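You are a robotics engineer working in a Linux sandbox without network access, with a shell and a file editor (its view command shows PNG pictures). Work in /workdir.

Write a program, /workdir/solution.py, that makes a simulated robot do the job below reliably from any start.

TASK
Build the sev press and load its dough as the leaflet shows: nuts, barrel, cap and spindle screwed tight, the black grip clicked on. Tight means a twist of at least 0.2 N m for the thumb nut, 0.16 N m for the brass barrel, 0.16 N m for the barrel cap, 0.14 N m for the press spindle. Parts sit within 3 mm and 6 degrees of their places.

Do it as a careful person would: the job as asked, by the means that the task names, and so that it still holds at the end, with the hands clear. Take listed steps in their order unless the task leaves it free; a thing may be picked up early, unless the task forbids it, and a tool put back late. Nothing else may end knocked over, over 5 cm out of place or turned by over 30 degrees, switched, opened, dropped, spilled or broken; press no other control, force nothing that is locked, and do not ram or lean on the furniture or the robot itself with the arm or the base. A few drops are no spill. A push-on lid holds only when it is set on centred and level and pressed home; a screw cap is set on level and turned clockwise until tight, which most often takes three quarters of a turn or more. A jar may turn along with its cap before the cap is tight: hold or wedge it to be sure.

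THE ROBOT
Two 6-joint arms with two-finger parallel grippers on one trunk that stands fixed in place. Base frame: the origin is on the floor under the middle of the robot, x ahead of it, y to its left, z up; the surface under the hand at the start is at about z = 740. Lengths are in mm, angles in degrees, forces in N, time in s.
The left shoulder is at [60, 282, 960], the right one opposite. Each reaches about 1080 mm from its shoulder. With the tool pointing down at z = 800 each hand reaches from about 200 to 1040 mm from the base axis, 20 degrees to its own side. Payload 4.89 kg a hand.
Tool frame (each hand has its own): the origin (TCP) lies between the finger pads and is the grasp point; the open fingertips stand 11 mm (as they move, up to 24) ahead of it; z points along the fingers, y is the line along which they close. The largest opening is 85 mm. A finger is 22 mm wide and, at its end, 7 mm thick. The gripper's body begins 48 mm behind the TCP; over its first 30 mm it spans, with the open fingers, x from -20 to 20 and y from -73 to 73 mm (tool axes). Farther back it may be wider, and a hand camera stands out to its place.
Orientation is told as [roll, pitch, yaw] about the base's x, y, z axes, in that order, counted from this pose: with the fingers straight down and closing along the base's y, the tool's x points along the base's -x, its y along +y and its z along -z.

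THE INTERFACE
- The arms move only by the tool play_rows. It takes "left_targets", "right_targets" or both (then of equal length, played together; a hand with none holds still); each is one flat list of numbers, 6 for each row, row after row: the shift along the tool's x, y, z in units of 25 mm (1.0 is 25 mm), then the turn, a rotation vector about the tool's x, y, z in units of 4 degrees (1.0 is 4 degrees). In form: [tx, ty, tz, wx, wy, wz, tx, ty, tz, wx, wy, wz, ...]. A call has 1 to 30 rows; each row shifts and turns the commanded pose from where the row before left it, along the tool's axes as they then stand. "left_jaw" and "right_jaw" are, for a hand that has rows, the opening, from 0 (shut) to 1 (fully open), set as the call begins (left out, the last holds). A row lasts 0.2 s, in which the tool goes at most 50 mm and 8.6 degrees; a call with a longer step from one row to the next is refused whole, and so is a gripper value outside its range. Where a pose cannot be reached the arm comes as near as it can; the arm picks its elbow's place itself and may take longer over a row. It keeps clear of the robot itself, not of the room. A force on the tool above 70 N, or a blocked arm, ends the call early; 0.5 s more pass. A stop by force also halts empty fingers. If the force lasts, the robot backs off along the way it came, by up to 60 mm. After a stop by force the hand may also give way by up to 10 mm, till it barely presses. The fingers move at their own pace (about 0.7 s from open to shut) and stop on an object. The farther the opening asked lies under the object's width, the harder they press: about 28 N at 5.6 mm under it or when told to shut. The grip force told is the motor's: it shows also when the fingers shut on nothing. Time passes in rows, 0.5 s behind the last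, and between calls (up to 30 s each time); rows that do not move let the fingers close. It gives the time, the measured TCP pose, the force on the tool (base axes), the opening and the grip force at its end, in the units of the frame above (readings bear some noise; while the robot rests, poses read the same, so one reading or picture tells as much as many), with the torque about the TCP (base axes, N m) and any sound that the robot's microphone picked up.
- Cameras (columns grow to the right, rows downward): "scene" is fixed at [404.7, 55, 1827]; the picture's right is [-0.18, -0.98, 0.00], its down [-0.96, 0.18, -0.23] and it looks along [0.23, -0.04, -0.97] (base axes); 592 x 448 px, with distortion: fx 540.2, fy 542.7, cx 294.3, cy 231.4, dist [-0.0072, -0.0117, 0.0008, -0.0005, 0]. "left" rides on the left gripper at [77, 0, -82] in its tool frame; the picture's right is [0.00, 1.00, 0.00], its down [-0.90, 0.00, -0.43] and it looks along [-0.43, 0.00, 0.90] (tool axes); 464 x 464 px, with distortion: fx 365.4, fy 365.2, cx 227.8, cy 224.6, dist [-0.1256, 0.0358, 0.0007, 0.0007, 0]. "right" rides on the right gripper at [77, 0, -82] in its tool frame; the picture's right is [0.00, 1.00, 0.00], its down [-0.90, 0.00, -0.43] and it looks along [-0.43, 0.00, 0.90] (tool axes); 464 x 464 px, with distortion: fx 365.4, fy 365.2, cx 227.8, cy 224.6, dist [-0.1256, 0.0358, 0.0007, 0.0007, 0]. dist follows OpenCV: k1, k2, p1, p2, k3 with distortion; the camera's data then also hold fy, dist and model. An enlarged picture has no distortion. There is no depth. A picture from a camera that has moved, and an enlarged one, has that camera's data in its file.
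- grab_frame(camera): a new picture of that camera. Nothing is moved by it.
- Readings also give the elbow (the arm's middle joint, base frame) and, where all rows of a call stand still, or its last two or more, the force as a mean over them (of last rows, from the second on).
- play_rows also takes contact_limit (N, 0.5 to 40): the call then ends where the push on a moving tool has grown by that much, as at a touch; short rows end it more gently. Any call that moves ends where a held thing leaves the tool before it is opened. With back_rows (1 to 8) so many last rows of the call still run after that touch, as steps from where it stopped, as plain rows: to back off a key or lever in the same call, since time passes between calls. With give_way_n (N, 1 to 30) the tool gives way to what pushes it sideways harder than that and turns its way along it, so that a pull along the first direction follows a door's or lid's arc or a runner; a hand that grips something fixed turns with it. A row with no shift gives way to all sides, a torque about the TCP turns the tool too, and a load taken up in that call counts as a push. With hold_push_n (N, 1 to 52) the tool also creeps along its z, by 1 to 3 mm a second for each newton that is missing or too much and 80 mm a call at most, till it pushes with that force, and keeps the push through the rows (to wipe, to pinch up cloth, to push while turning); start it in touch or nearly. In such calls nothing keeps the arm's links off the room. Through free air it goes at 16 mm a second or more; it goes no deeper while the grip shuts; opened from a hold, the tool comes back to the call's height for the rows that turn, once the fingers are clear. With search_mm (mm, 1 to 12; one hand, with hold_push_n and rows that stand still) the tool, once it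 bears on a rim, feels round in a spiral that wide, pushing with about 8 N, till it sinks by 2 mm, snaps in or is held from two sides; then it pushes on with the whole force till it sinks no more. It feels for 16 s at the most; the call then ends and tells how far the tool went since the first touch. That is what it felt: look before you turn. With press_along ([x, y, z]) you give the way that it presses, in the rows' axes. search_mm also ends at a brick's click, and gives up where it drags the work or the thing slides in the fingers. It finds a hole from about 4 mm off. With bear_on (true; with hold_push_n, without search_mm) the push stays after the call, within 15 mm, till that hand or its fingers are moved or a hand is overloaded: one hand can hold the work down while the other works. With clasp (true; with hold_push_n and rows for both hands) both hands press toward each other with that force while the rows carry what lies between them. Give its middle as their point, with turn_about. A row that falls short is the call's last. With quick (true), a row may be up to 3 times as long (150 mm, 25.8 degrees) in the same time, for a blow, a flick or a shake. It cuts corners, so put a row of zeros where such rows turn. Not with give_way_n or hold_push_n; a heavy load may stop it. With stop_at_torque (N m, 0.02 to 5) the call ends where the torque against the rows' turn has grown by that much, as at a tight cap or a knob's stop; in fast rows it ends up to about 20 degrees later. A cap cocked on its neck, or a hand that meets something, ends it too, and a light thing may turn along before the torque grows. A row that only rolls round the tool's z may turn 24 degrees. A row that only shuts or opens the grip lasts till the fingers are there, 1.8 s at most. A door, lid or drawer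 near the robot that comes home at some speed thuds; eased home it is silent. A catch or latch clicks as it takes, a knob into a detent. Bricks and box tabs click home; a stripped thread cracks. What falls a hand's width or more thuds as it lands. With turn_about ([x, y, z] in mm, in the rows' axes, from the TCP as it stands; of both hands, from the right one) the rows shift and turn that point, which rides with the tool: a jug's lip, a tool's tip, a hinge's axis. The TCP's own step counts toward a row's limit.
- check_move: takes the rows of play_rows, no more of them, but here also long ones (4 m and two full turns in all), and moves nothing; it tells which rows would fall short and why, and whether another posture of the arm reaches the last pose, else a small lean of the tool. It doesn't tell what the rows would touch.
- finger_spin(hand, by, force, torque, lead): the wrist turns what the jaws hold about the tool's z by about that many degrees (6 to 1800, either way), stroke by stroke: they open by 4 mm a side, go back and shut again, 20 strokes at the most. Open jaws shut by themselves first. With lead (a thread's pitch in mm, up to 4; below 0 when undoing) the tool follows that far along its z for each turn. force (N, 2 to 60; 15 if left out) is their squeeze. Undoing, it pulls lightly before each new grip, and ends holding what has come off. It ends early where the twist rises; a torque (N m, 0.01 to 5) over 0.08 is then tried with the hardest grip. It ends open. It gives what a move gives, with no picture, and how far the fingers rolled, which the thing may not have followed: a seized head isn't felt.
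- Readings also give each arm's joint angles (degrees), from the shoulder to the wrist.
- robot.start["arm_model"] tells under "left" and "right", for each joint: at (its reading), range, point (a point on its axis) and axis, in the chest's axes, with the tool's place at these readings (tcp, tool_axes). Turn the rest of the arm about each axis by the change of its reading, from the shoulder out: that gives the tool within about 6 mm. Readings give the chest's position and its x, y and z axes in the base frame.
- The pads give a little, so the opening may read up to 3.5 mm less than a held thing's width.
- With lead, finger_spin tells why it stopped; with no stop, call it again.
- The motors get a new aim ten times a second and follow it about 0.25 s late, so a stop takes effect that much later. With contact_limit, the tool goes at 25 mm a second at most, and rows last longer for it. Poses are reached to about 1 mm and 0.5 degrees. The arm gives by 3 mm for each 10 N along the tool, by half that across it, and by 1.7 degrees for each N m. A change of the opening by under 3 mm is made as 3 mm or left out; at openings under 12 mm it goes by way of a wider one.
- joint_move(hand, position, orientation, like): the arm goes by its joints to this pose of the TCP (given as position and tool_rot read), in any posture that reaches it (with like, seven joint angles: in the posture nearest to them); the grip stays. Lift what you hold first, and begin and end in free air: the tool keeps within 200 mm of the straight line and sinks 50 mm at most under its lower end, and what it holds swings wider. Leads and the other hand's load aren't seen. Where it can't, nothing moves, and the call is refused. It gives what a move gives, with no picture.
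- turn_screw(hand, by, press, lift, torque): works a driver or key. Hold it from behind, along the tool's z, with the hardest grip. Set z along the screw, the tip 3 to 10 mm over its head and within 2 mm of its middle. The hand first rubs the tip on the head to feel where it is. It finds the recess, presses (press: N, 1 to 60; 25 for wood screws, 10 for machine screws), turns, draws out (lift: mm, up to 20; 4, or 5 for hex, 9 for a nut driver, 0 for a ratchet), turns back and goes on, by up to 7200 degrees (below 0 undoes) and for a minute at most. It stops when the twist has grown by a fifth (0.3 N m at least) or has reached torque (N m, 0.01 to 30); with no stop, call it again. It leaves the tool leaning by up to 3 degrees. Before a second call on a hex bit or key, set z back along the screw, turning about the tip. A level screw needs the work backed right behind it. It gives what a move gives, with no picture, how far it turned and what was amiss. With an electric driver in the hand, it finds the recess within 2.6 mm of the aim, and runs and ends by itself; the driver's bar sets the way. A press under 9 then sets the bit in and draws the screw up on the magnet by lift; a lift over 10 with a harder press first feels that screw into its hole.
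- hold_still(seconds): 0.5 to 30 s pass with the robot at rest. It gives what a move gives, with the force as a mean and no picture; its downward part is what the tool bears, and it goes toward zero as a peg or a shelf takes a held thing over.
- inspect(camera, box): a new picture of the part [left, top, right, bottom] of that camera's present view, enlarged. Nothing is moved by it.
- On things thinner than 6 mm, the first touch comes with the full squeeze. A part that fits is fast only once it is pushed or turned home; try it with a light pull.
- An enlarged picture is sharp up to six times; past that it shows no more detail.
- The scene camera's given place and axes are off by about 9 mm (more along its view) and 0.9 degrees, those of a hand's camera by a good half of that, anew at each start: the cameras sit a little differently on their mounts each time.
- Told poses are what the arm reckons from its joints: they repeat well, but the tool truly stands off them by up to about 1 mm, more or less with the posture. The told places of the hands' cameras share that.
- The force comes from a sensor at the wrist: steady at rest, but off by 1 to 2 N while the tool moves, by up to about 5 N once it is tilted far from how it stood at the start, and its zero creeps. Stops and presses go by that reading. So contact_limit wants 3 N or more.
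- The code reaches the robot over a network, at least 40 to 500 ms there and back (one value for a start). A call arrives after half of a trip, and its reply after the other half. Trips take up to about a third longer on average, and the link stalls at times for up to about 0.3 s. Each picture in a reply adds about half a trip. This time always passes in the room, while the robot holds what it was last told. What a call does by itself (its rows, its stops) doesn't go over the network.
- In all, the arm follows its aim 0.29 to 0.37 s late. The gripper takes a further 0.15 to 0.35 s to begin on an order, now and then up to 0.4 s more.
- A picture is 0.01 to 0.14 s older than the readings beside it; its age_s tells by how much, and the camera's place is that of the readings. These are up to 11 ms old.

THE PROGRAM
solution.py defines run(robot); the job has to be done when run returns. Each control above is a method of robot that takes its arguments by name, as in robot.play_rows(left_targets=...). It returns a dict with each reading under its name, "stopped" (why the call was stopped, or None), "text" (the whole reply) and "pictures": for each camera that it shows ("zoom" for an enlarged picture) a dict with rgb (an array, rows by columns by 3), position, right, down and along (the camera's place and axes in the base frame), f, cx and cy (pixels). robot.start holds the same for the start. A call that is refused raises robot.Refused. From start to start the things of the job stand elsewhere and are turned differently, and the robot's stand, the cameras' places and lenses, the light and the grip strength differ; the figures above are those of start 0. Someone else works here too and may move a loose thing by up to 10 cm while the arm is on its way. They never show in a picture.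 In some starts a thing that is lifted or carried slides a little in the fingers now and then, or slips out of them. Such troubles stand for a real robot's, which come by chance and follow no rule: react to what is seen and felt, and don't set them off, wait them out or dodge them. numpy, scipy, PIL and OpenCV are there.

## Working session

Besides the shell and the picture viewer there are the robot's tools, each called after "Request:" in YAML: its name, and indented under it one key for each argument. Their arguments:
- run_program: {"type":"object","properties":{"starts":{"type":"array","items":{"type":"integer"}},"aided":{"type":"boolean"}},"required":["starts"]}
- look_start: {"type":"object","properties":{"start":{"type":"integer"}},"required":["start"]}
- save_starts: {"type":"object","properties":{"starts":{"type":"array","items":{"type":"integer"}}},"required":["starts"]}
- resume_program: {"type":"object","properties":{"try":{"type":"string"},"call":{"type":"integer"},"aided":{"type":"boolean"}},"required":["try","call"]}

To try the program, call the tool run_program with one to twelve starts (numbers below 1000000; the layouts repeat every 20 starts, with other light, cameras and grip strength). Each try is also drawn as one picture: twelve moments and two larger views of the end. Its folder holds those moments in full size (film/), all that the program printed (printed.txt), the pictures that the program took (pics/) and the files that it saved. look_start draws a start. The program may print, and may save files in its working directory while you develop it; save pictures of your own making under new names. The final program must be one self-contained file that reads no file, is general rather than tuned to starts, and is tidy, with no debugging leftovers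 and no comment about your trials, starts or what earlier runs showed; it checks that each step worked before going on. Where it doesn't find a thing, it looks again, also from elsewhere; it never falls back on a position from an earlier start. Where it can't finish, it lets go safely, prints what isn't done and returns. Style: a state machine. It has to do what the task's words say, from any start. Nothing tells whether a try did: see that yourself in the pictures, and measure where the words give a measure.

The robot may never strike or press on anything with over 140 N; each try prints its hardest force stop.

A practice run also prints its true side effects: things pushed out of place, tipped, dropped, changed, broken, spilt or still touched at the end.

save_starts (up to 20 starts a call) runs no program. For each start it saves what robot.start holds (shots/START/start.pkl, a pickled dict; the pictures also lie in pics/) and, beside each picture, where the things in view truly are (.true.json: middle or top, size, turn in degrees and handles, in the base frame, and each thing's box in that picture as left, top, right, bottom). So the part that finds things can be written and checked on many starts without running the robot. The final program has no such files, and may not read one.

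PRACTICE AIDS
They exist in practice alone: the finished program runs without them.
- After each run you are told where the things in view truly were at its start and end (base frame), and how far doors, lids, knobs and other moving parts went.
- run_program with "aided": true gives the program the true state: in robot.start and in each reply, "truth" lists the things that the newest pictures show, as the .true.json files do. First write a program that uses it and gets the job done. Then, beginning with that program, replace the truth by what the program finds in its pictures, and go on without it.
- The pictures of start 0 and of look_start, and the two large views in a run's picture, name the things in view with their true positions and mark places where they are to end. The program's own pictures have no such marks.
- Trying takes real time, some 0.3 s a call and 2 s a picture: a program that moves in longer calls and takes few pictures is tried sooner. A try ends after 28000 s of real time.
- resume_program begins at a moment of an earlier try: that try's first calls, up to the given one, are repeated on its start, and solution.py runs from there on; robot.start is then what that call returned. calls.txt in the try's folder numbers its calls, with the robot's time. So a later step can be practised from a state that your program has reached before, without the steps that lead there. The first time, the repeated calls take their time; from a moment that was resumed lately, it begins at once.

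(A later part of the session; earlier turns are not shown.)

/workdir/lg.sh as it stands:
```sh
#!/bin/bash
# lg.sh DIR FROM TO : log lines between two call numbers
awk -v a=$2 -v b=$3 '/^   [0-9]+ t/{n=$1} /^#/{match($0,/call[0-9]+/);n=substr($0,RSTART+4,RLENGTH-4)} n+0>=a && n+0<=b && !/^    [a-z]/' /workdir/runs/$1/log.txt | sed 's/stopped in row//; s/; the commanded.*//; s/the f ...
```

```bash
cd /workdir && ls runs/021_start66 runs/021_start66/pics | head -30; sed -n '418,428p' runs/021_start66/calls.txt | cut -c1-400; ./lg.sh 021_start66 430 475 220; cat runs/021_start66/printed.txt | tail -30; grep -h "jaw=34.5" runs/0{17,18,19,20,21}_*/log.txt | cut -c1-200
```

```text
runs/021_start66:
calls.txt
film
film.png
log.txt
pics
printed.txt
solution.py
state115.pkl
state124.pkl
state137.pkl
state146.pkl
state159.pkl
state168.pkl
state205.pkl
state214.pkl
state264.pkl
state273.pkl
state312.pkl
state354.pkl
state365.pkl
state375.pkl
state397.pkl
state45.pkl
state461.pkl
state476.pkl
state486.pkl
state499.pkl
state508.pkl
state54.pkl
418 707.8 s inspect
419 710.0 s play_rows
420 710.1 s inspect
421 713.0 s play_rows
422 714.2 s play_rows
423 715.5 s play_rows
424 716.5 s play_rows
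425 719.4 s play_rows
426 723.3 s play_rows
427 725.5 s play_rows
428 725.6 s inspect
   430 t727.8 l n3  p[537.9,170.3,1074.8] r[0.0,11.8,0.1] F[0.7,-1.0,0.3] T[0.14,0.11,-0.01] w85.3 g0.1   
   430 t727.8 r n3  p[537.0,-330.7,1074.9] r[0.2,12.2,0.1] F[1.1,-0.6,0.1] T[0.08,0.13,-0.01] w84.7 g0.1   
   433 t729.5 l n3  p[658.3,170.4,1073.7] r[0.1,12.1,0.2] F[0.7,-0.4,0.4] T[0.09,0.07,-0.02] w85.3 g0.1   
   433 t729.5 r n3  p[659.7,-330.1,1073.6] r[0.1,12.2,-0.4] F[1.2,-0.4,1.0] T[0.04,0.11,0.01] w84.7 g0.1   
   436 t731.8 l n3  p[788.2,169.2,1076.1] r[0.0,12.0,0.1] F[0.5,-0.7,-0.4] T[0.13,0.09,-0.02] w85.3 g0.0   
   436 t731.8 r n3  p[787.9,-330.6,1077.0] r[-0.2,11.6,0.0] F[1.0,-0.1,0.0] T[0.02,0.12,0.03] w84.7 g0.1   
   439 t734.7 l n6  p[790.6,428.7,1073.6] r[-0.2,12.1,-0.4] F[1.4,-0.3,0.4] T[0.06,0.21,0.01] w85.3 g0.1   
   439 t734.7 r n6  p[747.8,-69.1,1075.2] r[0.0,12.2,0.0] F[0.9,-1.0,0.7] T[0.13,0.08,-0.01] w84.7 g0.1   
   442 t737.0 l n3  p[658.0,431.7,1074.3] r[0.2,12.1,0.2] F[0.3,-0.6,0.2] T[0.1,0.05,-0.01] w85.3 g0.1   
   442 t737.0 r n3  p[659.3,-70.8,1074.1] r[0.0,12.0,0.0] F[0.6,-1.1,1.0] T[0.14,0.03,-0.02] w84.7 g0.0   
   445 t739.3 l n3  p[539.3,430.2,1074.5] r[0.1,12.0,-0.3] F[1.2,-1.0,0.2] T[0.16,0.14,-0.03] w85.3 g0.0   
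   445 t739.3 r n3  p[538.3,-70.2,1074.3] r[0.0,12.0,0.0] F[1.1,-0.9,0.8] T[0.11,0.11,-0.01] w84.7 g0.1   
   448 t741.0 l n3  p[428.0,429.7,1074.2] r[0.0,11.8,0.3] F[0.9,-0.4,0.4] T[0.08,0.1,-0.02] w85.3 g0.1   
   448 t741.0 r n3  p[428.2,-70.7,1074.7] r[0.1,11.9,0.1] F[0.6,-0.7,0.9] T[0.09,0.05,0.01] w84.7 g0.1   
  found 
# locate dough roll call450 t741.0
   451 t755.9 r n9 jaw=85 p[450.7,-480.1,1070.0] r[0.3,0.0,0.3] F[1.1,0.2,0.2] T[-0.02,0.13,0.01] w84.7 g0.1   
   452 t759.2 l n9 jaw=85 p[560.9,100.6,864.6] r[0.1,0.1,-49.4] F[0.2,0.6,0.0] T[-0.05,0.06,0.02] w85.3 g0.0   
   454 t762.1 l n6 jaw=85 p[560.9,100.3,862.5] r[0.0,0.0,-169.5] F[0.3,-0.2,-0.4] T[0.05,0.08,0.0] w85.3 g0.1   
  > locate.recognise v[453,455] dough roll sc0.65 su102 p[561.2,100.6,776.9] tilt179.7 yaw-180.0
# pick dough roll call455 t762.1
  > grasp tool0 lean0 Band(width=38,height=30,depth=6) pad[ 0.   0.  16.7] open52
   456 t764.4 l n1 jaw=52 p[560.8,100.6,820.9] r[0.4,0.4,-168.0] F[0.3,0.1,0.0] T[0.02,0.05,0.02] w52.0 g0.1   
  > pick.fit v[453,455,457] dough roll sc0.64 su149 p[561.4,100.7,739.2] tilt0.6 yaw132.1
  > pick.fit v[457] dough roll sc0.69 su65 p[561.6,100.9,739.4] tilt0.9 yaw132.1
   458 t767.4 l n11 contact=4 p[561.0,100.9,785.6] r[0.4,0.4,-168.0] F[0.6,-0.2,0.1] T[0.05,0.08,0.01] w52.0 g0.1   
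   459 t768.6 l n1 jaw=41 p[561.0,100.9,785.6] r[0.0,0.1,-168.0] F[0.8,-0.5,0.3] T[0.1,0.12,0.02] w41.1 g0.1   
   460 t769.9 l n1 jaw=34.5 p[561.1,100.8,785.9] r[0.0,0.1,-168.0] F[0.8,-0.8,1.0] T[0.14,0.09,0.01] w35.4 g2.6   
   461 t771.3 l n4  p[561.1,101.1,813.9] r[0.0,0.1,-168.0] F[0.1,-0.4,-0.6] T[0.1,0.03,0.0] w35.4 g2.6   
# fit_part dough roll call461 t771.3
   462 t774.5 l n11  p[740.2,142.3,949.2] r[0.0,-0.1,-154.0] F[0.3,-0.4,-0.9] T[0.07,0.06,0.0] w35.4 g2.7   
  > see_press.best_fit v[464,463] press sc0.66 su423 p[740.7,141.6,739.3] tilt0.2 yaw100.8
  > see_seat.fit v[463] brass barrel sc0.70 su99 p[741.4,141.2,802.3] tilt0.0 yaw100.8
   465 t778.0 l n2  p[741.7,141.2,920.8] r[0.0,-0.1,-154.0] F[0.6,-0.1,-0.7] T[0.05,0.12,0.04] w35.4 g1.8   
   466 t778.8 l n1  p[741.7,141.3,920.4] r[0.0,-0.1,-154.0] F[0.4,0.2,-0.5] T[-0.02,0.09,0.04] w35.4 g2.1   
   467 t780.5 l n5 contact=4 p[741.8,141.1,911.6] r[0.0,-0.1,-154.0] F[-0.3,-0.2,-0.5] T[0.05,-0.02,0.01] w35.4 g2.1   
   468 t782.7 l n8 contact=4 p[741.6,141.3,891.5] r[0.2,0.6,-154.0] F[0.4,-0.4,0.2] T[0.07,0.09,0.03] w35.4 g2.5   
   469 t784.2 l n1 jaw=44.4 p[741.6,141.3,891.5] r[0.3,0.6,-154.0] F[0.3,-0.4,0.0] T[0.1,0.06,0.03] w44.9 g0.1   
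   470 t785.5 l n3  p[741.5,141.6,926.3] r[0.3,0.6,-154.0] F[0.8,-0.3,-0.7] T[0.07,0.12,0.01] w44.9 g0.1   
# check dough roll call470 t785.5
   471 t787.1 l n2 jaw=85 p[687.2,114.8,928.3] r[-0.4,-0.3,-157.2] F[0.8,0.3,0.0] T[-0.01,0.1,0.04] w84.7 g0.2   
  > see_press.best_fit v[473] press sc0.65 su202 p[740.9,141.7,739.6] tilt0.0 yaw100.6
  > check.best_fit v[472] dough roll sc0.39 su22 p[741.8,141.4,816.6] tilt1.4 yaw100.6
   474 t790.2 l n6 jaw=85 p[777.3,92.7,929.2] r[0.1,-0.2,-57.0] F[0.6,0.1,-0.4] T[0.01,0.1,0.02] w84.7 g0.1   
  > see_press.best_fit v[476] press sc0.62 su191 p[740.7,141.6,739.5] tilt0.1 yaw100.7
  > check.best_fit v[475] dough roll sc0.60 su44 p[741.1,141.4,802.9] tilt2.8 yaw100.6
steel die: it is not where it was seen
dough roll: the fingers did not close on it
barrel cap: a move was stopped (stopped in row 7 (right hand): the held thing left the tool; the commanded pose is now the measured one)
barrel cap: a move was stopped (stopped in row 5 (right hand): the held thing left the tool; the commanded pose is now the measured one)
The press is built and loaded.
time 1134.4 calls 696
   358 t806.5 r n1 jaw=34.5 p[548.0, -295.7, 798.4] r[-0.1, -0.3, 57.8] F[-1.2, -0.2, 1.8] T[0.05, -0.23, 0.01] w34.4 g3.0   
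   362 t654.0 r n1 jaw=34.5 p[716.2, -255.4, 796.6] r[0.4, -0.1, 64.6] F[-0.8, -0.2, 1.0] T[0.02, -0.12, 0.0] w44.4 g0.7   
   363 t655.0 r n1 jaw=34.5 p[716.1, -255.4, 796.5] r[0.4, -0.1, 64.6] F[-0.8, 0.2, 1.3] T[-0.03, -0.12, -0.01] w35.2 g1.7   
   446 t922.4 r n1 jaw=34.5 p[590.6, -271.8, 796.9] r[0.4, -0.2, 58.3] F[0.7, 0.1, 0.2] T[-0.01, 0.07, 0.03] w35.3 g1.7   
   394 t702.4 r n1 jaw=34.5 p[746.3, -254.6, 797.7] r[0.2, -0.1, -53.2] F[-0.3, 0.0, 0.6] T[0.02, -0.09, -0.01] w35.2 g1.7   
   410 t734.1 l n1 jaw=34.5 p[559.8, 139.6, 788.4] r[-0.1, -0.1, 129.7] F[-0.2, 0.2, 1.4] T[-0.01, -0.06, 0.0] w35.2 g2.4   
   361 t745.8 r n1 jaw=34.5 p[761.0, -155.1, 797.6] r[-0.3, -0.4, 66.5] F[0.1, -0.1, 0.3] T[-0.01, 0.01, 0.03] w34.6 g0.7 STOP stopped in row 1 (right hand): the held thing left the tool; the commande
   360 t637.8 r n1 jaw=34.5 p[639.4, -262.0, 798.0] r[-0.5, 0.1, 66.1] F[-0.6, -1.1, 1.5] T[0.13, -0.09, 0.04] w35.2 g2.6   
   366 t670.2 r n1 jaw=34.5 p[644.2, -167.9, 797.4] r[-0.1, -0.1, 77.2] F[1.8, -0.4, 2.1] T[0.11, 0.21, 0.02] w35.3 g2.5   
   393 t638.0 r n1 jaw=34.5 p[658.6, -221.7, 797.2] r[-0.1, -0.1, 71.7] F[-1.8, 0.2, 0.2] T[-0.07, -0.28, 0.01] w35.2 g2.6   
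   491 t884.9 r n1 jaw=34.5 p[649.4, -290.2, 797.4] r[0.0, 0.0, 59.0] F[-1.1, -0.2, 0.5] T[0.07, -0.18, 0.02] w35.2 g2.3   
   358 t647.6 r n1 jaw=34.5 p[899.3, -182.9, 770.2] r[0.2, -40.4, 1.6] F[0.2, 0.1, 2.9] T[0.04, 0.26, -0.03] w35.3 g2.2   
   374 t681.1 l n1 jaw=34.5 p[560.6, 98.9, 787.0] r[0.2, 0.0, 126.9] F[0.4, -0.4, 2.2] T[0.06, 0.03, 0.0] w35.3 g1.9   
   356 t707.4 r n1 jaw=34.5 p[742.7, -346.6, 797.3] r[-0.6, 0.1, 55.4] F[0.5, -0.3, 0.4] T[0.04, 0.08, 0.04] w35.2 g2.3   
   366 t624.3 r n1 jaw=34.5 p[642.3, -314.6, 798.6] r[0.1, -0.1, 63.7] F[-0.2, -0.2, 1.0] T[0.04, 0.0, 0.01] w35.2 g2.7   
   713 t1404.7 r n1 jaw=34.5 p[760.5, -355.5, 798.6] r[-0.3, 0.2, 49.2] F[0.8, 0.2, 0.8] T[0.0, 0.09, 0.01] w35.1 g1.6   
   460 t812.4 r n1 jaw=34.5 p[658.8, -221.8, 797.0] r[0.2, 0.2, 61.8] F[0.3, 0.5, 2.3] T[-0.06, 0.01, 0.04] w35.3 g2.5   
   404 t817.1 r n1 jaw=34.5 p[607.6, -246.7, 797.2] r[-0.4, -0.3, 71.6] F[0.0, 0.2, 1.9] T[-0.07, -0.04, 0.0] w35.2 g2.0   
   357 t651.6 r n1 jaw=34.5 p[781.3, -285.8, 798.0] r[-0.2, -0.3, 65.0] F[0.6, 0.1, 1.7] T[0.0, 0.07, 0.01] w35.1 g2.0   
   407 t686.7 r n1 jaw=34.5 p[775.9, -257.3, 799.5] r[0.1, 0.3, 65.3] F[1.1, 0.0, 1.5] T[-0.01, 0.11, 0.02] w35.4 g2.3   
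   423 t715.5 l n1 jaw=34.5 p[560.9, 100.0, 788.1] r[-0.2, -0.3, 122.2] F[-0.8, 0.1, 3.9] T[0.07, 0.06, 0.02] w32.6 g22.9   
   460 t769.9 l n1 jaw=34.5 p[561.1, 100.8, 785.9] r[0.0, 0.1, -168.0] F[0.8, -0.8, 1.0] T[0.14, 0.09, 0.01] w35.4 g2.6   
   363 t691.1 r n1 jaw=34.5 p[659.5, -221.1, 797.3] r[-0.2, 0.1, 62.7] F[0.3, 0.3, 1.0] T[-0.01, 0.06, 0.01] w35.2 g2.1   
   355 t718.9 r n1 jaw=34.5 p[899.4, -182.5, 769.4] r[-0.3, -40.3, 2.2] F[0.1, -0.6, 2.0] T[0.09, 0.11, 0.01] w34.8 g2.6   
   371 t754.1 l n1 jaw=34.5 p[559.4, 100.2, 788.9] r[0.3, -0.1, 122.8] F[0.0, -0.3, 1.7] T[0.04, 0.02, 0.01] w35.3 g2.4   
   401 t802.5 r n1 jaw=34.5 p[711.5, -192.4, 798.6] r[-0.1, 0.0, 65.3] F[-0.1, 0.5, 1.7] T[-0.05, -0.05, -0.02] w35.2 g2.5   
   428 t789.2 r n1 jaw=34.5 p[673.8, -143.1, 798.2] r[0.0, -0.1, -122.5] F[-0.4, -0.9, 1.2] T[0.14, -0.09, 0.01] w35.2 g2.1   
   407 t682.6 r n1 jaw=34.5 p[760.1, -354.2, 797.6] r[0.1, 0.1, 56.5] F[0.0, 0.2, 0.1] T[-0.04, -0.04, 0.03] w35.1 g1.9   
   444 t858.9 r n1 jaw=34.5 p[806.5, -370.3, 797.9] r[-0.3, -0.1, 60.9] F[-0.3, 1.3, 0.5] T[-0.16, -0.07, 0.01] w35.1 g1.8   
   452 t759.0 r n1 jaw=34.5 p[721.3, -236.9, 798.5] r[-0.3, -0.5, 70.9] F[1.2, 0.4, 1.1] T[-0.09, 0.04, 0.0] w35.3 g2.4   grep: runs/020_*/log.txt: No such file or directory
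```

```bash
cd /workdir && cat src/a_head.py src/d_arm.py
```

```text
"""Builds a sev press with two arms: finds each part by its outline, fits it, and checks it."""
import collections
import contextlib
import copy
import functools
import itertools
import math

import cv2
import numpy as np
from numpy.lib.stride_tricks import sliding_window_view
from scipy.spatial.transform import Rotation

EX, EY, EZ = np.eye(3)
TOOL_DOWN = np.diag([-1.0, 1.0, -1.0])


# ---------------------------------------------------------------- geometry

def unit(v):
    return np.asarray(v, float) / max(np.linalg.norm(v), 1e-12)


def turn(axis, degrees):
    return cv2.Rodrigues(unit(axis) * math.radians(degrees))[0]


def rotvec(R):
    return Rotation.from_matrix(R).as_rotvec(degrees=True)


def angle_between(a, b):
    return math.degrees(math.acos(np.clip(unit(a) @ unit(b), -1, 1)))


def swing(a, b):
    """The shortest rotation that takes direction a to direction b."""
    axis = np.cross(a, b)
    if np.linalg.norm(axis) < 1e-9:
        axis = np.cross(a, EX if abs(a[0]) < 0.9 else EY)
    return turn(axis, angle_between(a, b))


def heading(degrees):
    return np.array([math.cos(math.radians(degrees)), math.sin(math.radians(degrees)), 0.0])


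def bearing(v):
    return math.degrees(math.atan2(v[1], v[0]))


def wrap(degrees, period=360.0):
    return (degrees + period / 2) % period - period / 2


def tool_rotation(yaw, pitch=0.0):
    return turn(EZ, yaw) @ turn(EY, pitch) @ TOOL_DOWN


class Pose:
    def __init__(self, p=(0, 0, 0), R=None):
        self.p = np.array(p, float)
        self.R = np.eye(3) if R is None else np.array(R, float)

    def __matmul__(self, other):
        return Pose(self.p + self.R @ other.p, self.R @ other.R)

    def inverse(self):
        return Pose(-self.R.T @ self.p, self.R.T)

    def apply(self, points):
        return np.asarray(points, float) @ self.R.T + self.p

    def local(self, points):
        return (np.asarray(points, float) - self.p) @ self.R

    def moved(self, shift):
        return Pose(self.p + shift, self.R)

    def nudged(self, step):
        """This pose after a shift (mm) and a turn (radians) along its own axes."""
        return self @ Pose(step[:3], cv2.Rodrigues(np.array(step[3:], float))[0])

    def near(self, other, distance, degrees):
        return np.linalg.norm(self.p - other.p) < distance and np.linalg.norm(rotvec(self.R.T @ other.R)) < degrees

    @property
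    def axis(self):
        return self.R[:, 2]

    @property
    def tilt(self):
        return angle_between(self.axis, EZ)



# ---------------------------------------------------------------- arms

UPPER_ARM, FOREARM, WRIST_ASIDE, WRIST_AHEAD, TOOL_LENGTH = 425.0, 392.2, 133.5, 100.0, 242.0
CAMERA_AT, CAMERA_LOOKS = np.array([77.0, 0.0, -81.0]), unit([-0.43, 0.0, 0.903])
FULL_OPENING, SPIN_LIMIT = 85.0, 166.0
ROW_SHIFT, ROW_TURN, ROW_ROLL, MOST_ROWS = 48.0, 8.4, 23.8, 30
STILL = np.zeros(6)


class Setback(Exception):
    """A step did not go as it should; the state machine decides what to do about it."""


class Posture:
    """The arm's swing about its column, and the wrist's nod, lean and spin (degrees)."""

    def __init__(self, angles, joints, margin):
        self.angles, self.joints, self.margin = np.array(angles), joints, margin

    @property
    def spin(self):
        return self.angles[3]


def wrist_rotation(angles):
    swung, nod, lean, spin = angles
    return turn(EZ, swung) @ turn(EY, nod) @ turn(EX, lean) @ turn(EZ, spin) @ TOOL_DOWN


def rolls(degrees, rate=ROW_ROLL):
    """Rows that turn the tool about its own axis; clockwise, seen from behind it, if positive."""
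    count = math.ceil(abs(degrees) / rate)
    return [np.array([0, 0, 0, 0, 0, degrees / count]) for _ in range(count)]


class Arm:
    def __init__(self, robot, name, readings):
        self.robot, self.name, self.readings = robot, name, readings
        self.side = 1 if name == "left" else -1
        model = robot.start["arm_model"][name]
        self.column = np.array(model["point"][0]) + robot.start["chest position"]
        self.lens = robot.start["pictures"][name]
        self.mount = np.zeros(6)
        self.load = None  # the item in the fingers, its pose given in the tool's frame
        self.heard = ""
        self.missed = []  # poses that the arm did not get to

    # What the arm knows of itself

    def reading(self, key):
        return self.readings[f"{self.name}_{key}"]

    @property
    def pose(self):
        angles = Rotation.from_euler("xyz", self.reading("tool_rot"), degrees=True)
        return Pose(self.reading("position"), angles.as_matrix() @ TOOL_DOWN)

    @property
    def opening(self):
        return self.reading("gripper_width")

    @property
    def spin(self):
        return self.posture(self.pose).spin

    @property
    def twist(self):
        """The torque against a clockwise turn, seen from above."""
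        return self.reading("ft_torque")[2]

    @property
    def held(self):
        return Item(self.load.shape, self.pose @ self.load.pose)

    def posture(self, pose):
        """The arm's posture at that pose; its margin is negative where the pose is out of reach."""
        wrist = pose.p - TOOL_LENGTH * pose.axis - self.column
        out = max(math.hypot(wrist[0], wrist[1]), WRIST_ASIDE + 1)
        swung = bearing(wrist) + self.side * math.degrees(math.asin(WRIST_ASIDE / out))
        local = turn(EZ, -swung) @ pose.R @ TOOL_DOWN
        nod = math.atan2(local[0, 2], local[2, 2])
        lean = -math.degrees(math.asin(np.clip(local[1, 2], -1, 1)))
        spin = math.degrees(math.atan2(local[1, 0], local[1, 1]))
        joint = wrist - WRIST_AHEAD * (heading(swung) * math.cos(nod) - EZ * math.sin(nod))
        ahead, nod = joint @ heading(swung), math.degrees(nod)
        stretch = math.hypot(ahead, joint[2])
        joints = self.column + np.array([joint, joint + self.side * WRIST_ASIDE * heading(swung - 90)])
        within_range = min(UPPER_ARM + FOREARM - 6 - stretch, stretch - 190, out - WRIST_ASIDE - 60, 72 - abs(lean),
                           50 - nod, nod + 90, 50 if abs(spin) < SPIN_LIMIT + 3 else -1)
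        clear_of_itself = min(56 - self.side * lean, joints[:, 0].min() - 100, max(nod + 52, ahead - 235))
        return Posture((swung, nod, lean, spin), joints, min(within_range, clear_of_itself))

    def spun(self, pose, spin):
        """That pose, turned about the tool's axis till the wrist stands at that spin."""
        return Pose(pose.p, wrist_rotation([*self.posture(pose).angles[:3], spin]))

    def line(self, start, goal, shift=ROW_SHIFT):
        """Poses from start to goal, one a row. The TCP goes straight; spin that is left over comes last."""
        a, b = self.posture(start).angles, self.posture(goal).angles
        count = max(1, math.ceil(np.linalg.norm(goal.p - start.p) / shift))
        steady = np.clip(a[3] - (b[0] - a[0]), -SPIN_LIMIT, SPIN_LIMIT)
        left_over = b[3] - steady - np.clip(b[3] - steady, -7 * count, 7 * count)
        b[3] -= left_over
        while True:
            poses = [Pose(start.p + t * (goal.p - start.p), wrist_rotation(a + t * (b - a)))
                     for t in np.arange(1, count + 1) / count]
            most = max(np.linalg.norm(rotvec(p.R.T @ q.R)) for p, q in zip([start] + poses, poses))
            if most <= ROW_TURN:
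                break
            count = max(count + 1, int(count * most / ROW_TURN))
        for row in rolls(-left_over):
            poses.append(poses[-1] @ Pose(R=turn(EZ, row[5])))
        return poses

    # Moving

    def call(self, control, **arguments):
        reply = getattr(self.robot, control)(**arguments)
        self.readings.update(reply)
        self.heard += str(reply.get("heard", ""))
        return reply

    def targets(self, rows):
        """Rows of (shift in mm, turn in degrees) as the robot takes them."""
        return {f"{self.name}_targets": (np.array(rows) / ([25] * 3 + [4] * 3)).round(5).ravel().tolist()}

    def play(self, rows, opening=None, **options):
        """Plays the rows. Returns why they were stopped, or None."""
        if opening is not None:
            options[f"{self.name}_jaw"] = float(np.clip(opening / FULL_OPENING, 0, 1))
        for first in range(0, len(rows), MOST_ROWS):
            stopped = self.call("play_rows", **self.targets(rows[first:first + MOST_ROWS]), **options)["stopped"]
            if stopped:
                return stopped
        return None

    def rows_through(self, poses):
        steps = [a.inverse() @ b for a, b in zip([self.pose] + poses, poses)]
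        return [np.r_[step.p, rotvec(step.R)] for step in steps]

    def follow(self, poses, opening=None, **options):
        """Goes through the poses, and goes on after a stop for a load that has only wobbled in the fingers."""
        for _ in range(4):
            stopped = self.play(self.rows_through(poses), opening, **options)
            if not (stopped and "left the tool" in stopped and self.holds()):
                break
            ways = [self.pose.inverse() @ pose for pose in poses]
            nearest = np.argmin([np.linalg.norm(np.r_[way.p, rotvec(way.R)]) for way in ways])
            poses = self.line(self.pose, poses[nearest], 10) + poses[nearest + 1:]
        return stopped

    def move(self, goal, opening=None, shift=ROW_SHIFT, **options):
        return self.follow(self.line(self.pose, goal, shift), opening, **options)

    def creep(self, goal, slack=2.5, limit=4.0):
        """Goes straight and slowly, the last bit slowest, and stops at a touch. Returns the way that is left."""
        left = np.inf
        while left > slack:
            way = goal.p - self.pose.p
            length = np.linalg.norm(way)
            marks = np.r_[np.arange(0, min(length, 6), 1.5), np.arange(6, length - 0.5, 4.5)][::-1]
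            stopped = self.follow([goal.moved(-mark * unit(way)) for mark in marks], contact_limit=limit)
            left = (goal.p - self.pose.p) @ unit(way)
            if not stopped or length - left < 1.5 or self.load and not self.holds():
                break
        return left

    def settle(self, goal, within=0.5):
        """Moves to a pose close by and takes out what the arm falls short of it."""
        for _ in range(3):
            if self.pose.near(goal, within, within) or self.move(goal, shift=15):
                break

    def set_jaws(self, opening):
        """Drives the fingers till they are at that opening or press on something."""
        for _ in range(4):
            self.play([STILL], opening)
            pressing = self.opening > opening and self.reading("gripper_force") > 8
            if pressing or abs(self.opening - opening) < 2.5:
                break

    def holds(self):
        """Whether the fingers press on their load. Dough answers faintly, so they feel more than once."""
        for _ in range(3 if self.load else 0):
            if self.opening > 5 and self.reading("gripper_force") > (0.8 if self.load.shape is DOUGH else 8):
                return True
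            self.play([STILL])
        return False

    def let_go(self, room):
        """Opens the fingers by that much."""
        opening = min(self.opening + room, FULL_OPENING)
        self.set_jaws(opening)
        if self.opening < opening - 4:
            raise Setback("the fingers do not open")
        self.load = None

    # Looking

    def look(self, point=None, radius=0.0):
        """A picture of the whole view, or enlarged round a ball at that point."""
        rows, columns = self.lens["rgb"].shape[:2]
        box = [0, 0, columns, rows]
        if point is not None:
            camera = self.pose @ Pose(CAMERA_AT, np.c_[EY, np.cross(CAMERA_LOOKS, EY), CAMERA_LOOKS])
            seen = camera.nudged(self.mount).local(point)
            slant = seen[:2] / max(seen[2], 1)
            pixel = self.lens["f"] * slant * (1 + self.lens["dist"][0] * min(slant @ slant, 0.6))
            half = np.clip(1.1 * self.lens["f"] * radius / max(seen[2], 1), 42, min(rows, columns) / 2)
            middle = np.clip(pixel + [self.lens["cx"], self.lens["cy"]], half, [columns - half, rows - half])
            box = [int(round(v)) for v in (*(middle - half), *(middle + half))]
        return View(self.robot.inspect(camera=self.name, box=box)["pictures"]["zoom"], self)


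def move_together(goals):
    """Moves both arms at once, each to its goal, in free air."""
    plans = {arm: arm.rows_through(arm.line(arm.pose, goal)) for arm, goal in goals.items()}
    count = max(map(len, plans.values()))
    for first in range(0, count, MOST_ROWS):
        targets = {}
        for arm, rows in plans.items():
            targets.update(arm.targets((rows + [STILL] * (count - len(rows)))[first:first + MOST_ROWS]))
        next(iter(plans)).call("play_rows", **targets)
```

```bash
cd /workdir && cat src/b_shapes.py src/c_vision.py
```

```text
# ---------------------------------------------------------------- solids and parts

SOFT, ROUND = "soft", "round"  # mark corners of a profile that show no edge, or one only against the background


class Lathe:
    """A solid of revolution about a line parallel to z. The profile lists (radius, height)."""
    CELL = 0.25

    def __init__(self, profile, at=(0, 0, 0), lobes=0, lobe_depth=0.0):
        self.profile = np.array([corner[:2] for corner in profile], float)
        self.creases = [corner for corner in profile if corner[0] > 0 and len(corner) == 2]
        self.shoulders = [k for k, corner in enumerate(profile) if ROUND in corner]
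        self.at = np.array(at, float)
        self.lobes, self.lobe_depth = lobes, lobe_depth
        self.radius = self.profile[:, 0].max()
        self.low, self.high = self.profile[:, 1].min(), self.profile[:, 1].max()
        z, r = np.mgrid[self.low - 2:self.high + 2:self.CELL, 0:self.radius + 2:self.CELL] + self.CELL / 2
        cells, nearest, inside = np.stack([r, z], -1), np.inf, False
        for a, b in zip(self.profile, np.roll(self.profile, -1, axis=0)):
            if a[0] > 0 or b[0] > 0:
                t = np.clip((cells - a) @ (b - a) / ((b - a) @ (b - a)), 0, 1)
                nearest = np.minimum(nearest, np.linalg.norm(cells - a - t[..., None] * (b - a), axis=-1))
                inside ^= ((a[1] > z) != (b[1] > z)) & (r < a[0] + (z - a[1]) * (b - a)[0] / ((b - a)[1] + 1e-9))
        self.field = np.where(inside, -nearest, nearest)  # the signed distance over height and radius

    def shifted(self, offset):
        solid = copy.copy(self)
        solid.at = self.at + offset
        return solid

    def distance(self, points):
        d = points - self.at
        r, z = np.hypot(d[..., 0], d[..., 1]), d[..., 2] - self.low + 2
        near_r = np.minimum(r, self.radius + 1.5)
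        near_z = np.clip(z, 0.5, self.high - self.low + 3.5)
        near = self.field[(near_z / self.CELL).astype(int), (near_r / self.CELL).astype(int)]
        beyond = np.hypot(r - near_r, z - near_z)
        return np.where(beyond > 0, np.maximum(np.hypot(near, beyond), beyond + 1.5), near)

    def hides(self, points, eye):
        ray = eye - points
        ray /= np.linalg.norm(ray, axis=1)[:, None]
        half = (self.high - self.low) / 2
        reach = math.hypot(self.radius, half)
        towards = self.at + [0, 0, self.low + half] - points
        nearest = (towards * ray).sum(1)
        crossing = (towards ** 2).sum(1) - nearest ** 2 < reach ** 2
        steps = np.maximum(nearest[crossing] - reach, 0)[:, None] + np.arange(0, 2 * reach, 1.2)
        d = points[crossing, None] + ray[crossing, None] * steps[..., None] - self.at
        r = np.minimum(np.hypot(d[..., 0], d[..., 1]), self.radius + 1.5) / self.CELL
        z = np.clip(d[..., 2] - self.low + 2, 0.5, 2 * half + 3.5) / self.CELL
        hidden = np.zeros(len(points), bool)
        hidden[crossing] = (self.field[z.astype(int), r.astype(int)] < -0.3 - self.lobe_depth).any(1)
        return hidden

    def circle(self, r, z, step):
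        count = max(10, int(2 * math.pi * r / step))
        a = np.arange(count) * 2 * math.pi / count
        out, along = np.c_[np.cos(a), np.sin(a), 0 * a], np.c_[-np.sin(a), np.cos(a), 0 * a]
        depth = self.lobe_depth if r == self.radius else 0.0
        radius = r - depth * np.cos(self.lobes * a)
        tangent = along + out * (depth * self.lobes * np.sin(self.lobes * a) / r)[:, None]
        return self.at + out * radius[:, None] + z * EZ, tangent

    def outline(self, eye, step):
        """Points and tangents of the creases and of the silhouette seen from the eye."""
        curves = [self.circle(r, z, step) for r, z in self.creases]
        e = eye - self.at
        for k in self.shoulders:
            (r, z), (points, tangents) = self.profile[k], self.circle(*self.profile[k], step)
            ahead = (points - self.at)[:, :2] @ e[:2] / r - r
            below, above = (ahead * dz - (e[2] - z) * dr > 0 for dr, dz in np.diff(self.profile[k - 1:k + 2], axis=0))
            curves.append((points[below != above], tangents[below != above]))
        across, side = max(math.hypot(e[0], e[1]), 1e-6), bearing(e)
        for (r0, z0), (r1, z1) in zip(self.profile, self.profile[1:]):
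            if z1 - z0 < 2.5 or r0 <= 0:
                continue
            cosine = (r0 + (r1 - r0) / (z1 - z0) * (e[2] - z0)) / across
            if abs(cosine) < 1:
                for sign in (-1, 1):
                    out = heading(side + sign * math.degrees(math.acos(cosine)))
                    curves.append(segment(self.at + out * r0 + z0 * EZ, self.at + out * r1 + z1 * EZ, step))
        return curves

    def surface(self, step):
        rings = []
        for a, b in zip(self.profile, self.profile[1:]):
            for t in np.arange(0, 1, step / max(np.linalg.norm(b - a), 1e-6)):
                rings.append(self.circle(*np.maximum(a + t * (b - a), [0.1, -1e3]), step)[0])
        return np.vstack(rings)


class Block:
    """A box between two corners, turned about z. Only edges along the listed axes show."""

    def __init__(self, low, high, yaw=0.0, edges=(0, 1, 2)):
        self.low, self.high = np.minimum(low, high).astype(float), np.maximum(low, high).astype(float)
        self.R, self.edges = turn(EZ, yaw), edges

    def shifted(self, offset):
        solid = copy.copy(self)
        solid.low, solid.high = self.low + offset @ self.R, self.high + offset @ self.R
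        return solid

    def distance(self, points):
        local = points @ self.R
        gap = np.maximum(self.low - local, local - self.high)
        return np.linalg.norm(np.maximum(gap, 0), axis=-1) + np.minimum(gap.max(-1), 0)

    def hides(self, points, eye):
        start, ray = points @ self.R, (eye - points) @ self.R + 1e-9
        a, b = (self.low + 0.2 - start) / ray, (self.high - 0.2 - start) / ray
        return np.maximum(np.minimum(a, b).max(1), 0) < np.minimum(np.maximum(a, b).min(1), 1)

    def lines(self, axes, step):
        curves = []
        for axis in axes:
            for corner in np.ndindex(2, 2, 2):
                if corner[axis] == 0:
                    start = np.where(corner, self.high, self.low)
                    end = np.where(np.arange(3) == axis, self.high, start)
                    curves.append(segment(self.R @ start, self.R @ end, step))
        return curves

    def outline(self, eye, step):
        return self.lines(self.edges, step)

    def surface(self, step):
        ticks = [np.linspace(a, b, int((b - a) / step) + 2) for a, b in zip(self.low, self.high)]
        grid = np.stack(np.meshgrid(*ticks), -1).reshape(-1, 3)
        return grid[((grid == self.low) | (grid == self.high)).any(1)] @ self.R.T


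def segment(start, end, step):
    count = max(2, int(np.linalg.norm(end - start) / step))
    t = (np.arange(count) + 0.5) / count
    return start + np.outer(t, end - start), np.tile(unit(end - start), (count, 1))


class Shape:
    """A thing's solids. Its origin is the middle of its foot, and z is its axis."""

    def __init__(self, name, colour, solids, step=2.0, period=0):
        self.name, self.colour, self.solids, self.step = name, colour, solids, step
        self.period = period  # degrees after which it looks the same again; 0 for round things
        self.clouds = [solid.surface(2.5 * step) for solid in solids]
        self.cloud = np.vstack(self.clouds)
        self.height = self.cloud[:, 2].max()
        self.middle = np.array([0, 0, self.height / 2])
        self.core = self.middle if period or len(solids) == 1 and isinstance(solids[0], Lathe) else self.cloud.mean(0)
        self.reach = np.linalg.norm(self.cloud - self.core, axis=1).max()
        self.radius = np.linalg.norm(self.cloud[:, :2], axis=1).max()
        self.can_lie = self.height > self.radius

    def distance(self, points):
        return np.min([solid.distance(points) for solid in self.solids], axis=0)

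    def hides(self, points, eye):
        return np.any([solid.hides(points, eye) for solid in self.solids], axis=0)

    def outline(self, eye, coarseness=1.0):
        curves = [curve for solid in self.solids for curve in solid.outline(eye, self.step * coarseness)]
        points, tangents = (np.vstack(part) for part in zip(*curves))
        shown = ~self.hides(points, eye)
        return points[shown], tangents[shown]


STUD_ANGLES = (90, 210, 330)
STUDS = [60 * heading(angle) for angle in STUD_ANGLES]

BASE = Shape("press base", "red", [
    Lathe([(0, 0), (79, 0, SOFT), (80, 1.5), (80, 9.8), (77.6, 12, SOFT), (34.5, 12, SOFT), (33.8, 15.7, SOFT),
           (30.6, 15.7), (29, 12, SOFT), (0, 12)]),
    *[Lathe([(0, 12), (4, 12, SOFT), (4, 67, SOFT), (3, 68), (0, 68)], at) for at in STUDS]], 4.0, 120)
BARE_STUDS = Shape("studs", "pale", BASE.solids[1:], 2.0, 120)
DISH = Shape("catch dish", "pale", [
    Lathe([(0, 0), (27, 0), (37, 24), (35, 24), (25.5, 4), (0, 4)])], 3.0)
SLEEVE = Shape("leg sleeve", "black", [Lathe([(5.5, 0), (9, 0), (9, 42), (5.5, 42)])], 1.5)
CRADLE = Shape("cradle", "red", [
    Lathe([(20, 0), (34, 0), (34, 8), (28, 8, SOFT), (28, 14), (25.8, 14), (24.9, 8), (20, 8)]),
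    *[Lathe([(5.9, 0, SOFT), (12.5, 0), (12.5, 8), (4.6, 8)], at) for at in STUDS],
    *[Block((33, -8, 0), (50, 8, 8), angle, edges=(0,)) for angle in STUD_ANGLES]], 3.0, 120)
NUT = Shape("thumb nut", "gold", [
    Lathe([(5, 0), (8, 0), (8, 4), (12.9, 4), (12.9, 15), (4.3, 15)])], 1.5)
DIE = Shape("steel die", "pale", [Lathe([(0, 0), (24.4, 0), (24.4, 12), (21.2, 12), (21.2, 3), (0, 3)])])
BARREL = Shape("brass barrel", "gold", [
    Lathe([(28.5, 0), (32, 0), (32, 14.4), (24.7, 14.4), (24.7, 65.5), (22.4, 65.5), (21.2, 62, SOFT),
           (21.2, 11.5), (28.5, 11.5, SOFT)])], 3.0)
DOUGH = Shape("dough roll", "gold", [
    Lathe([(0, 0), (15.85, 0), (17.45, 2.25, ROUND), (19.2, 4.4, ROUND), (19.2, 33.6, ROUND), (17.45, 35.75, ROUND),
           (15.85, 38), (0, 38)])])
PISTON = Shape("white piston", "pale", [
    Lathe([(0, 0), (18.5, 0, SOFT), (20.5, 2), (20.5, 20), (18.5, 22), (0, 22)])])
CAP = Shape("barrel cap", "gold", [
    Lathe([(25.3, 0), (29, 0), (29, 12), (12.5, 12), (12.5, 20), (7, 20), (5.3, 14, SOFT), (5.3, 7, SOFT),
           (25.3, 7, SOFT)])], 2.5)
SPINDLE = Shape("press spindle", "pale", [
    Lathe([(0, -1.45), (3.1, -1.45), (4.7, 2.75, ROUND), (4.7, 45.6, SOFT), (12.75, 45.6), (12.75, 57.75),
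           (5, 57.75, SOFT), (5, 66.05, ROUND), (3.7, 67.75), (0, 67.75)])], 1.5)
GRIP = Shape("black hand grip", "black", [
    Lathe([(6.9, 0), (16, 0), (16, 11.5), (25, 11.5, SOFT), (27, 14), (27, 23.5), (0, 26), (0, 11), (6.9, 11, SOFT)],
          lobes=12, lobe_depth=1.0)], 1.5, 30)
BOARD = Shape("board", "wood", [Block((-135, -135, 0), (135, 135, 9), edges=(0, 1))], 6.0, 90)
HOLDER = Shape("spindle holder", "wood", [Block((76, 76, 9), (104, 104, 29))])
RAILS = Shape("cradle rails", "wood", [Block((x - 4, 5, 9), (x + 4, 95, 17)) for x in (32, 68)])
LEAFLET = Shape("leaflet", "pale", [
    Block((0, -220, 0), (2, 220, 320)), Block((2, -218, 30), (40, 218, 300), edges=())], 8.0)
WALL = Shape("wall", "pale", [Block((0, -1000, 0), (60, 1000, 250))], 40.0)
REVERSIBLE = (SLEEVE, DOUGH, PISTON)  # alike at both ends


class Item:
    """A thing at a pose. score is the share of its outline that was seen; support grows with its length too."""

    def __init__(self, shape, pose, score=1.0, support=0.0):
        self.shape, self.pose, self.score, self.support = shape, pose, score, support

    @property
    def middle(self):
        return self.pose.apply(self.shape.middle)

    @property
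    def cloud(self):
        return self.pose.apply(self.shape.cloud)

    @property
    def lowest(self):
        return self.cloud[:, 2].min()

    def overlaps(self, other):
        """Whether the two cannot both be where they are seen."""
        gaps = self.distance(other.cloud), other.distance(self.cloud)
        return any(np.mean(gap < 0.5) > 0.35 or np.mean(gap < -1.4) > 0.1 for gap in gaps)

    def gap(self, points):
        """The least that the distance to these points can be."""
        return np.linalg.norm(self.pose.apply(self.shape.core) - points, axis=-1) - self.shape.reach

    def distance(self, points):
        return self.shape.distance(self.pose.local(points))

    def hides(self, points, eye):
        return self.shape.hides(self.pose.local(points), self.pose.local(eye))


def fingertip_lead(opening):
    """How far the fingertips stand ahead of the TCP."""
    return math.sqrt(57.15 ** 2 - (min(opening, 86) / 2 - 5) ** 2) - 32.7


def finger_blocks(opening):
    tip, half = fingertip_lead(opening), opening / 2
    return [Block((-wide, side * inner, tip - far), (wide, side * outer, tip - near))
            for side in (-1, 1) for wide, inner, outer, near, far in (
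                (11, half, half + 7.5, 0, 14), (11, half, half + 14, 14, 38),
                (18, half + 2, half + 30, 38, 66))]


# ---------------------------------------------------------------- pictures

def edge_tensor(image, shown=...):
    """For each pixel, the edge's strength (0 to 1), and that times the cosine and sine of twice its angle."""
    gx, gy = cv2.Sobel(image, -1, 1, 0) / 8, cv2.Sobel(image, -1, 0, 1) / 8
    energy = (gx * gx + gy * gy).sum(2)
    floor = (0.006 + 2.5 * math.sqrt(np.median(energy[shown]))) ** 2
    return np.array([energy, (gx * gx - gy * gy).sum(2), 2 * (gx * gy).sum(2)]) / (energy + floor)


class View:
    """An undistorted picture of a hand camera, with the hand's pose and opening."""

    def __init__(self, picture, arm):
        axes = Rotation.from_matrix(np.c_[picture["right"], picture["down"], picture["along"]])
        self.told = Pose(picture["position"], axes.as_matrix())
        self.camera = self.told.nudged(arm.mount)
        self.hand, self.tool, self.fingers = arm.name, arm.pose, finger_blocks(arm.opening)
        self.f, self.centre = picture["f"], np.array([picture["cx"], picture["cy"]]) - 0.5
        self.rgb = np.asarray(picture["rgb"])
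        self.size = np.array(self.rgb.shape[1::-1])
        self.image = cv2.GaussianBlur(np.sqrt(self.rgb.astype(np.float32) / 255), (0, 0), 0.8)
        grain = np.median(np.linalg.norm(self.image[:, 2:] - self.image[:, :-2], axis=2)) / 2
        self.faint = 0.004 + 2 * grain
        self.edge_maps = {}

    def project(self, points):
        seen = self.camera.local(points)
        return self.f * seen[..., :2] / np.maximum(seen[..., 2:], 1) + self.centre

    def scale(self, point):
        """Pixels to the millimetre at that point."""
        return self.f / max(self.camera.local(point)[2], 1)

    def shows(self, points, margin=4):
        pixels = self.project(points)
        shown = (pixels > margin).all(1) & (pixels < self.size - 1 - margin).all(1)
        local, eye = self.tool.local(points), self.tool.local(self.camera.p)
        for finger in self.fingers:
            shown &= ~finger.hides(local, eye)
        return shown

    def outline(self, shape, pose, occluders=(), coarseness=1.0):
        """The visible outline: its points on the thing, their pixels and their normals."""
        points, tangents = shape.outline(pose.local(self.camera.p), coarseness)
        world = pose.apply(points)
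        shown = self.shows(world)
        for item in occluders:
            shown &= ~item.hides(world, self.camera.p)
        pixels = self.project(world[shown])
        along = self.project(pose.apply(points + 0.1 * tangents)[shown]) - pixels
        normals = along[:, ::-1] * [1, -1] / np.maximum(np.linalg.norm(along, axis=1), 1e-9)[:, None]
        return points[shown], pixels, normals

    def nearest_edges(self, pixels, normals, spread):
        """Along each normal, the offset and the strength (0 to 1) of the likeliest edge."""
        reach = int(min(40, 2.5 * spread + 3))
        steps = np.arange(-reach, reach + 1.0)
        profile = 0
        for aside in (-2, 0, 2):
            line = (pixels + aside * normals[:, ::-1] * [1, -1])[:, None] + normals[:, None] * steps[:, None]
            profile = profile + cv2.remap(self.image, line.astype(np.float32), None, cv2.INTER_LINEAR,
                                          borderMode=cv2.BORDER_REPLICATE)
        slope = np.linalg.norm(profile[:, 2:] - profile[:, :-2], axis=2) / 6
        before, here, after, steps = slope[:, :-2], slope[:, 1:-1], slope[:, 2:], steps[2:-2]
        strength = ((here >= before) & (here > after)) * here ** 2 / (here ** 2 + self.faint ** 2)
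        merit = strength * (here + 1e-9) ** 0.25 * np.exp(-0.5 * (steps / spread) ** 2)
        best = np.arange(len(pixels)), merit.argmax(1)
        bend = np.minimum(before[best] - 2 * here[best] + after[best], -1e-9)
        fraction = np.clip(0.5 * (before[best] - after[best]) / bend, -0.5, 0.5)
        return steps[best[1]] + fraction, strength[best]

    def edge_map(self, shrink, border):
        """For eight directions of the normal, how much each pixel looks like such an edge, in hundredths."""
        if shrink not in self.edge_maps:
            small = cv2.resize(self.image, None, fx=1 / shrink, fy=1 / shrink, interpolation=cv2.INTER_AREA)
            _, cosine, sine = edge_tensor(small)
            maps = [np.maximum(cosine * math.cos(a) + sine * math.sin(a), -0.3) for a in np.arange(8) * math.pi / 4]
            self.edge_maps[shrink] = np.round([100 * cv2.GaussianBlur(m, (0, 0), 0.7) for m in maps]).astype(np.int8)
        return np.pad(self.edge_maps[shrink], ((0, 0), (border, border + 1), (border, border + 1)))

    def shift_scores(self, shape, pose, reach, cell, occluders=()):
        """How well the outline meets edges when shifted in the picture by up to reach (mm)."""
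        scale = self.scale(pose.p)
        shrink = max(1, round(scale * cell))
        border = math.ceil(reach * scale / shrink) + 1
        _, pixels, normals = self.outline(shape, pose, occluders, 1.7)
        direction = np.round(np.arctan2(normals[:, 1], normals[:, 0]) * 8 / math.pi).astype(int) % 8
        column, row = np.round((pixels + 0.5) / shrink - 0.5).astype(int).T
        windows = sliding_window_view(self.edge_map(shrink, border), (2 * border + 1,) * 2, axis=(1, 2))
        return windows[direction, row, column].sum(0, np.int32) / 100, len(pixels), shrink


def search(shape, views, guesses, shifts, cell=1.0, occluders=()):
    """For each guessed pose, the best of the given shifts. Returns (score, pose), best first."""
    results = []
    reach = np.linalg.norm(shifts, axis=1).max()
    for guess in guesses:
        middle = guess.apply(shape.middle)
        total, count = 0, 10
        for view in views:
            scores, points, shrink = view.shift_scores(shape, guess, reach, cell, occluders)
            moved = (view.project(middle + shifts) - view.project(middle)) / shrink + len(scores) // 2
            column, row = np.clip(np.round(moved).astype(int), 0, len(scores) - 1).T
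            total, count = total + scores[row, column], count + points
        best = int(np.argmax(total))
        results.append((total[best] / count, guess.moved(shifts[best])))
    return sorted(results, key=lambda result: -result[0])


def shift_grid(across, up, step):
    ticks = np.arange(-int(across / step), int(across / step) + 1) * step
    heights = np.arange(-int(up / step / 1.5), int(up / step / 1.5) + 1) * step * 1.5
    grid = np.stack(np.meshgrid(ticks, ticks, heights), -1).reshape(-1, 3)
    return grid[np.hypot(grid[:, 0], grid[:, 1]) <= across]


FREE = (20, 20, 20, 30, 30, 30)


def fit(shape, views, pose, spreads=(1.5, 1.0, 0.7, 0.5, 0.3, 0.3), prior=None, leeway=FREE, frame=None,
        occluders=(), mount=None):
    """Draws the outline onto the edges in the views and returns the fitted item.

    leeway says how far (mm, degrees) the thing may be from the prior pose, in the given frame or else in its
    own. With mount, the camera's offset on its hand is fitted too and updated in place. Each view may shift
    a little by itself, as the arm stands slightly off its told pose.
    """
    prior = prior or pose
    size = 12 + 2 * len(views)
    slack = np.zeros((len(views), 2))
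    weights = np.diag(1 / np.r_[leeway[:3], np.radians(leeway[3:]), [5] * 3, [0.009] * 3,
                                [0.3 if len(views) > 1 else 1e-3] * (size - 12)])
    if frame:
        there = frame.inverse() @ prior
        lever = np.cross(there.p, there.R.T).T
        weights[:6, :6] = weights[:6, :6] @ np.block([[there.R, lever], [0 * lever, there.R]])
    stiffness = weights.T @ weights
    for spread in spreads:
        normal, pull = stiffness.copy(), np.zeros(size)
        matched, count = np.zeros(4), np.zeros(4)  # for edges that face each of four ways
        for k, view in enumerate(views):
            if mount is not None:
                view.camera = view.told.nudged(mount)
            points, pixels, normals = view.outline(shape, pose, occluders)
            if len(points) == 0:
                continue
            scale = view.scale(pose.p)
            offset, strength = view.nearest_edges(pixels - slack[k] * scale, normals, max(1.0, spread * scale))
            weight = strength / (1 + (offset / max(1.0, 0.8 * spread * scale)) ** 2) ** 2
            seen = view.camera.local(pose.apply(points))
            rate = np.c_[normals, -(normals * seen[:, :2]).sum(1) / seen[:, 2]] * (view.f / seen[:, 2:])
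            own = rate @ view.camera.R.T @ pose.R
            jacobian = np.zeros((len(points), size))
            jacobian[:, :6] = np.c_[own, np.cross(points, own)]
            if mount is not None:
                jacobian[:, 6:12] = -np.c_[rate, np.cross(seen, rate)]
            jacobian[:, 12 + 2 * k:14 + 2 * k] = -rate[:, :2]
            noise = max(1.0, 0.3 * scale) ** 2
            normal += jacobian.T @ (jacobian * weight[:, None]) / noise
            pull += jacobian.T @ (weight * offset) / noise
            facing = np.arctan2(normals[:, 1], normals[:, 0]) - math.radians(bearing(view.camera.R[:, 0]))
            share = np.cos(facing[:, None] - np.arange(4) * math.pi / 4) ** 4 / 1.5
            matched += (strength * np.exp(-0.5 * (offset / max(0.8, 0.35 * scale)) ** 2)) @ share
            count += share.sum(0)
        away = prior.inverse() @ pose
        pull -= stiffness @ np.r_[away.p, np.radians(rotvec(away.R)), np.zeros(6) if mount is None else mount,
                                  slack.ravel()]
        step = np.linalg.solve(normal, pull)
        pose = pose.nudged(step[:6])
        slack += step[12:].reshape(-1, 2)
        if mount is not None:
            mount += step[6:12]
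    shares = matched / (count + 6)
    return Item(shape, pose, (shares.mean() + shares.min()) / 2, (matched - 0.35 * count).sum())


def best_fit(shape, views, guesses, shifts, cell=1.0, keep=4, occluders=(), **options):
    """Searches round the guesses, fits the best few and returns the best of those."""
    starts = search(shape, views, guesses, shifts, cell, occluders)[:keep]
    return max((fit(shape, views, pose, occluders=occluders, **options) for _, pose in starts),
               key=lambda item: item.support)
```

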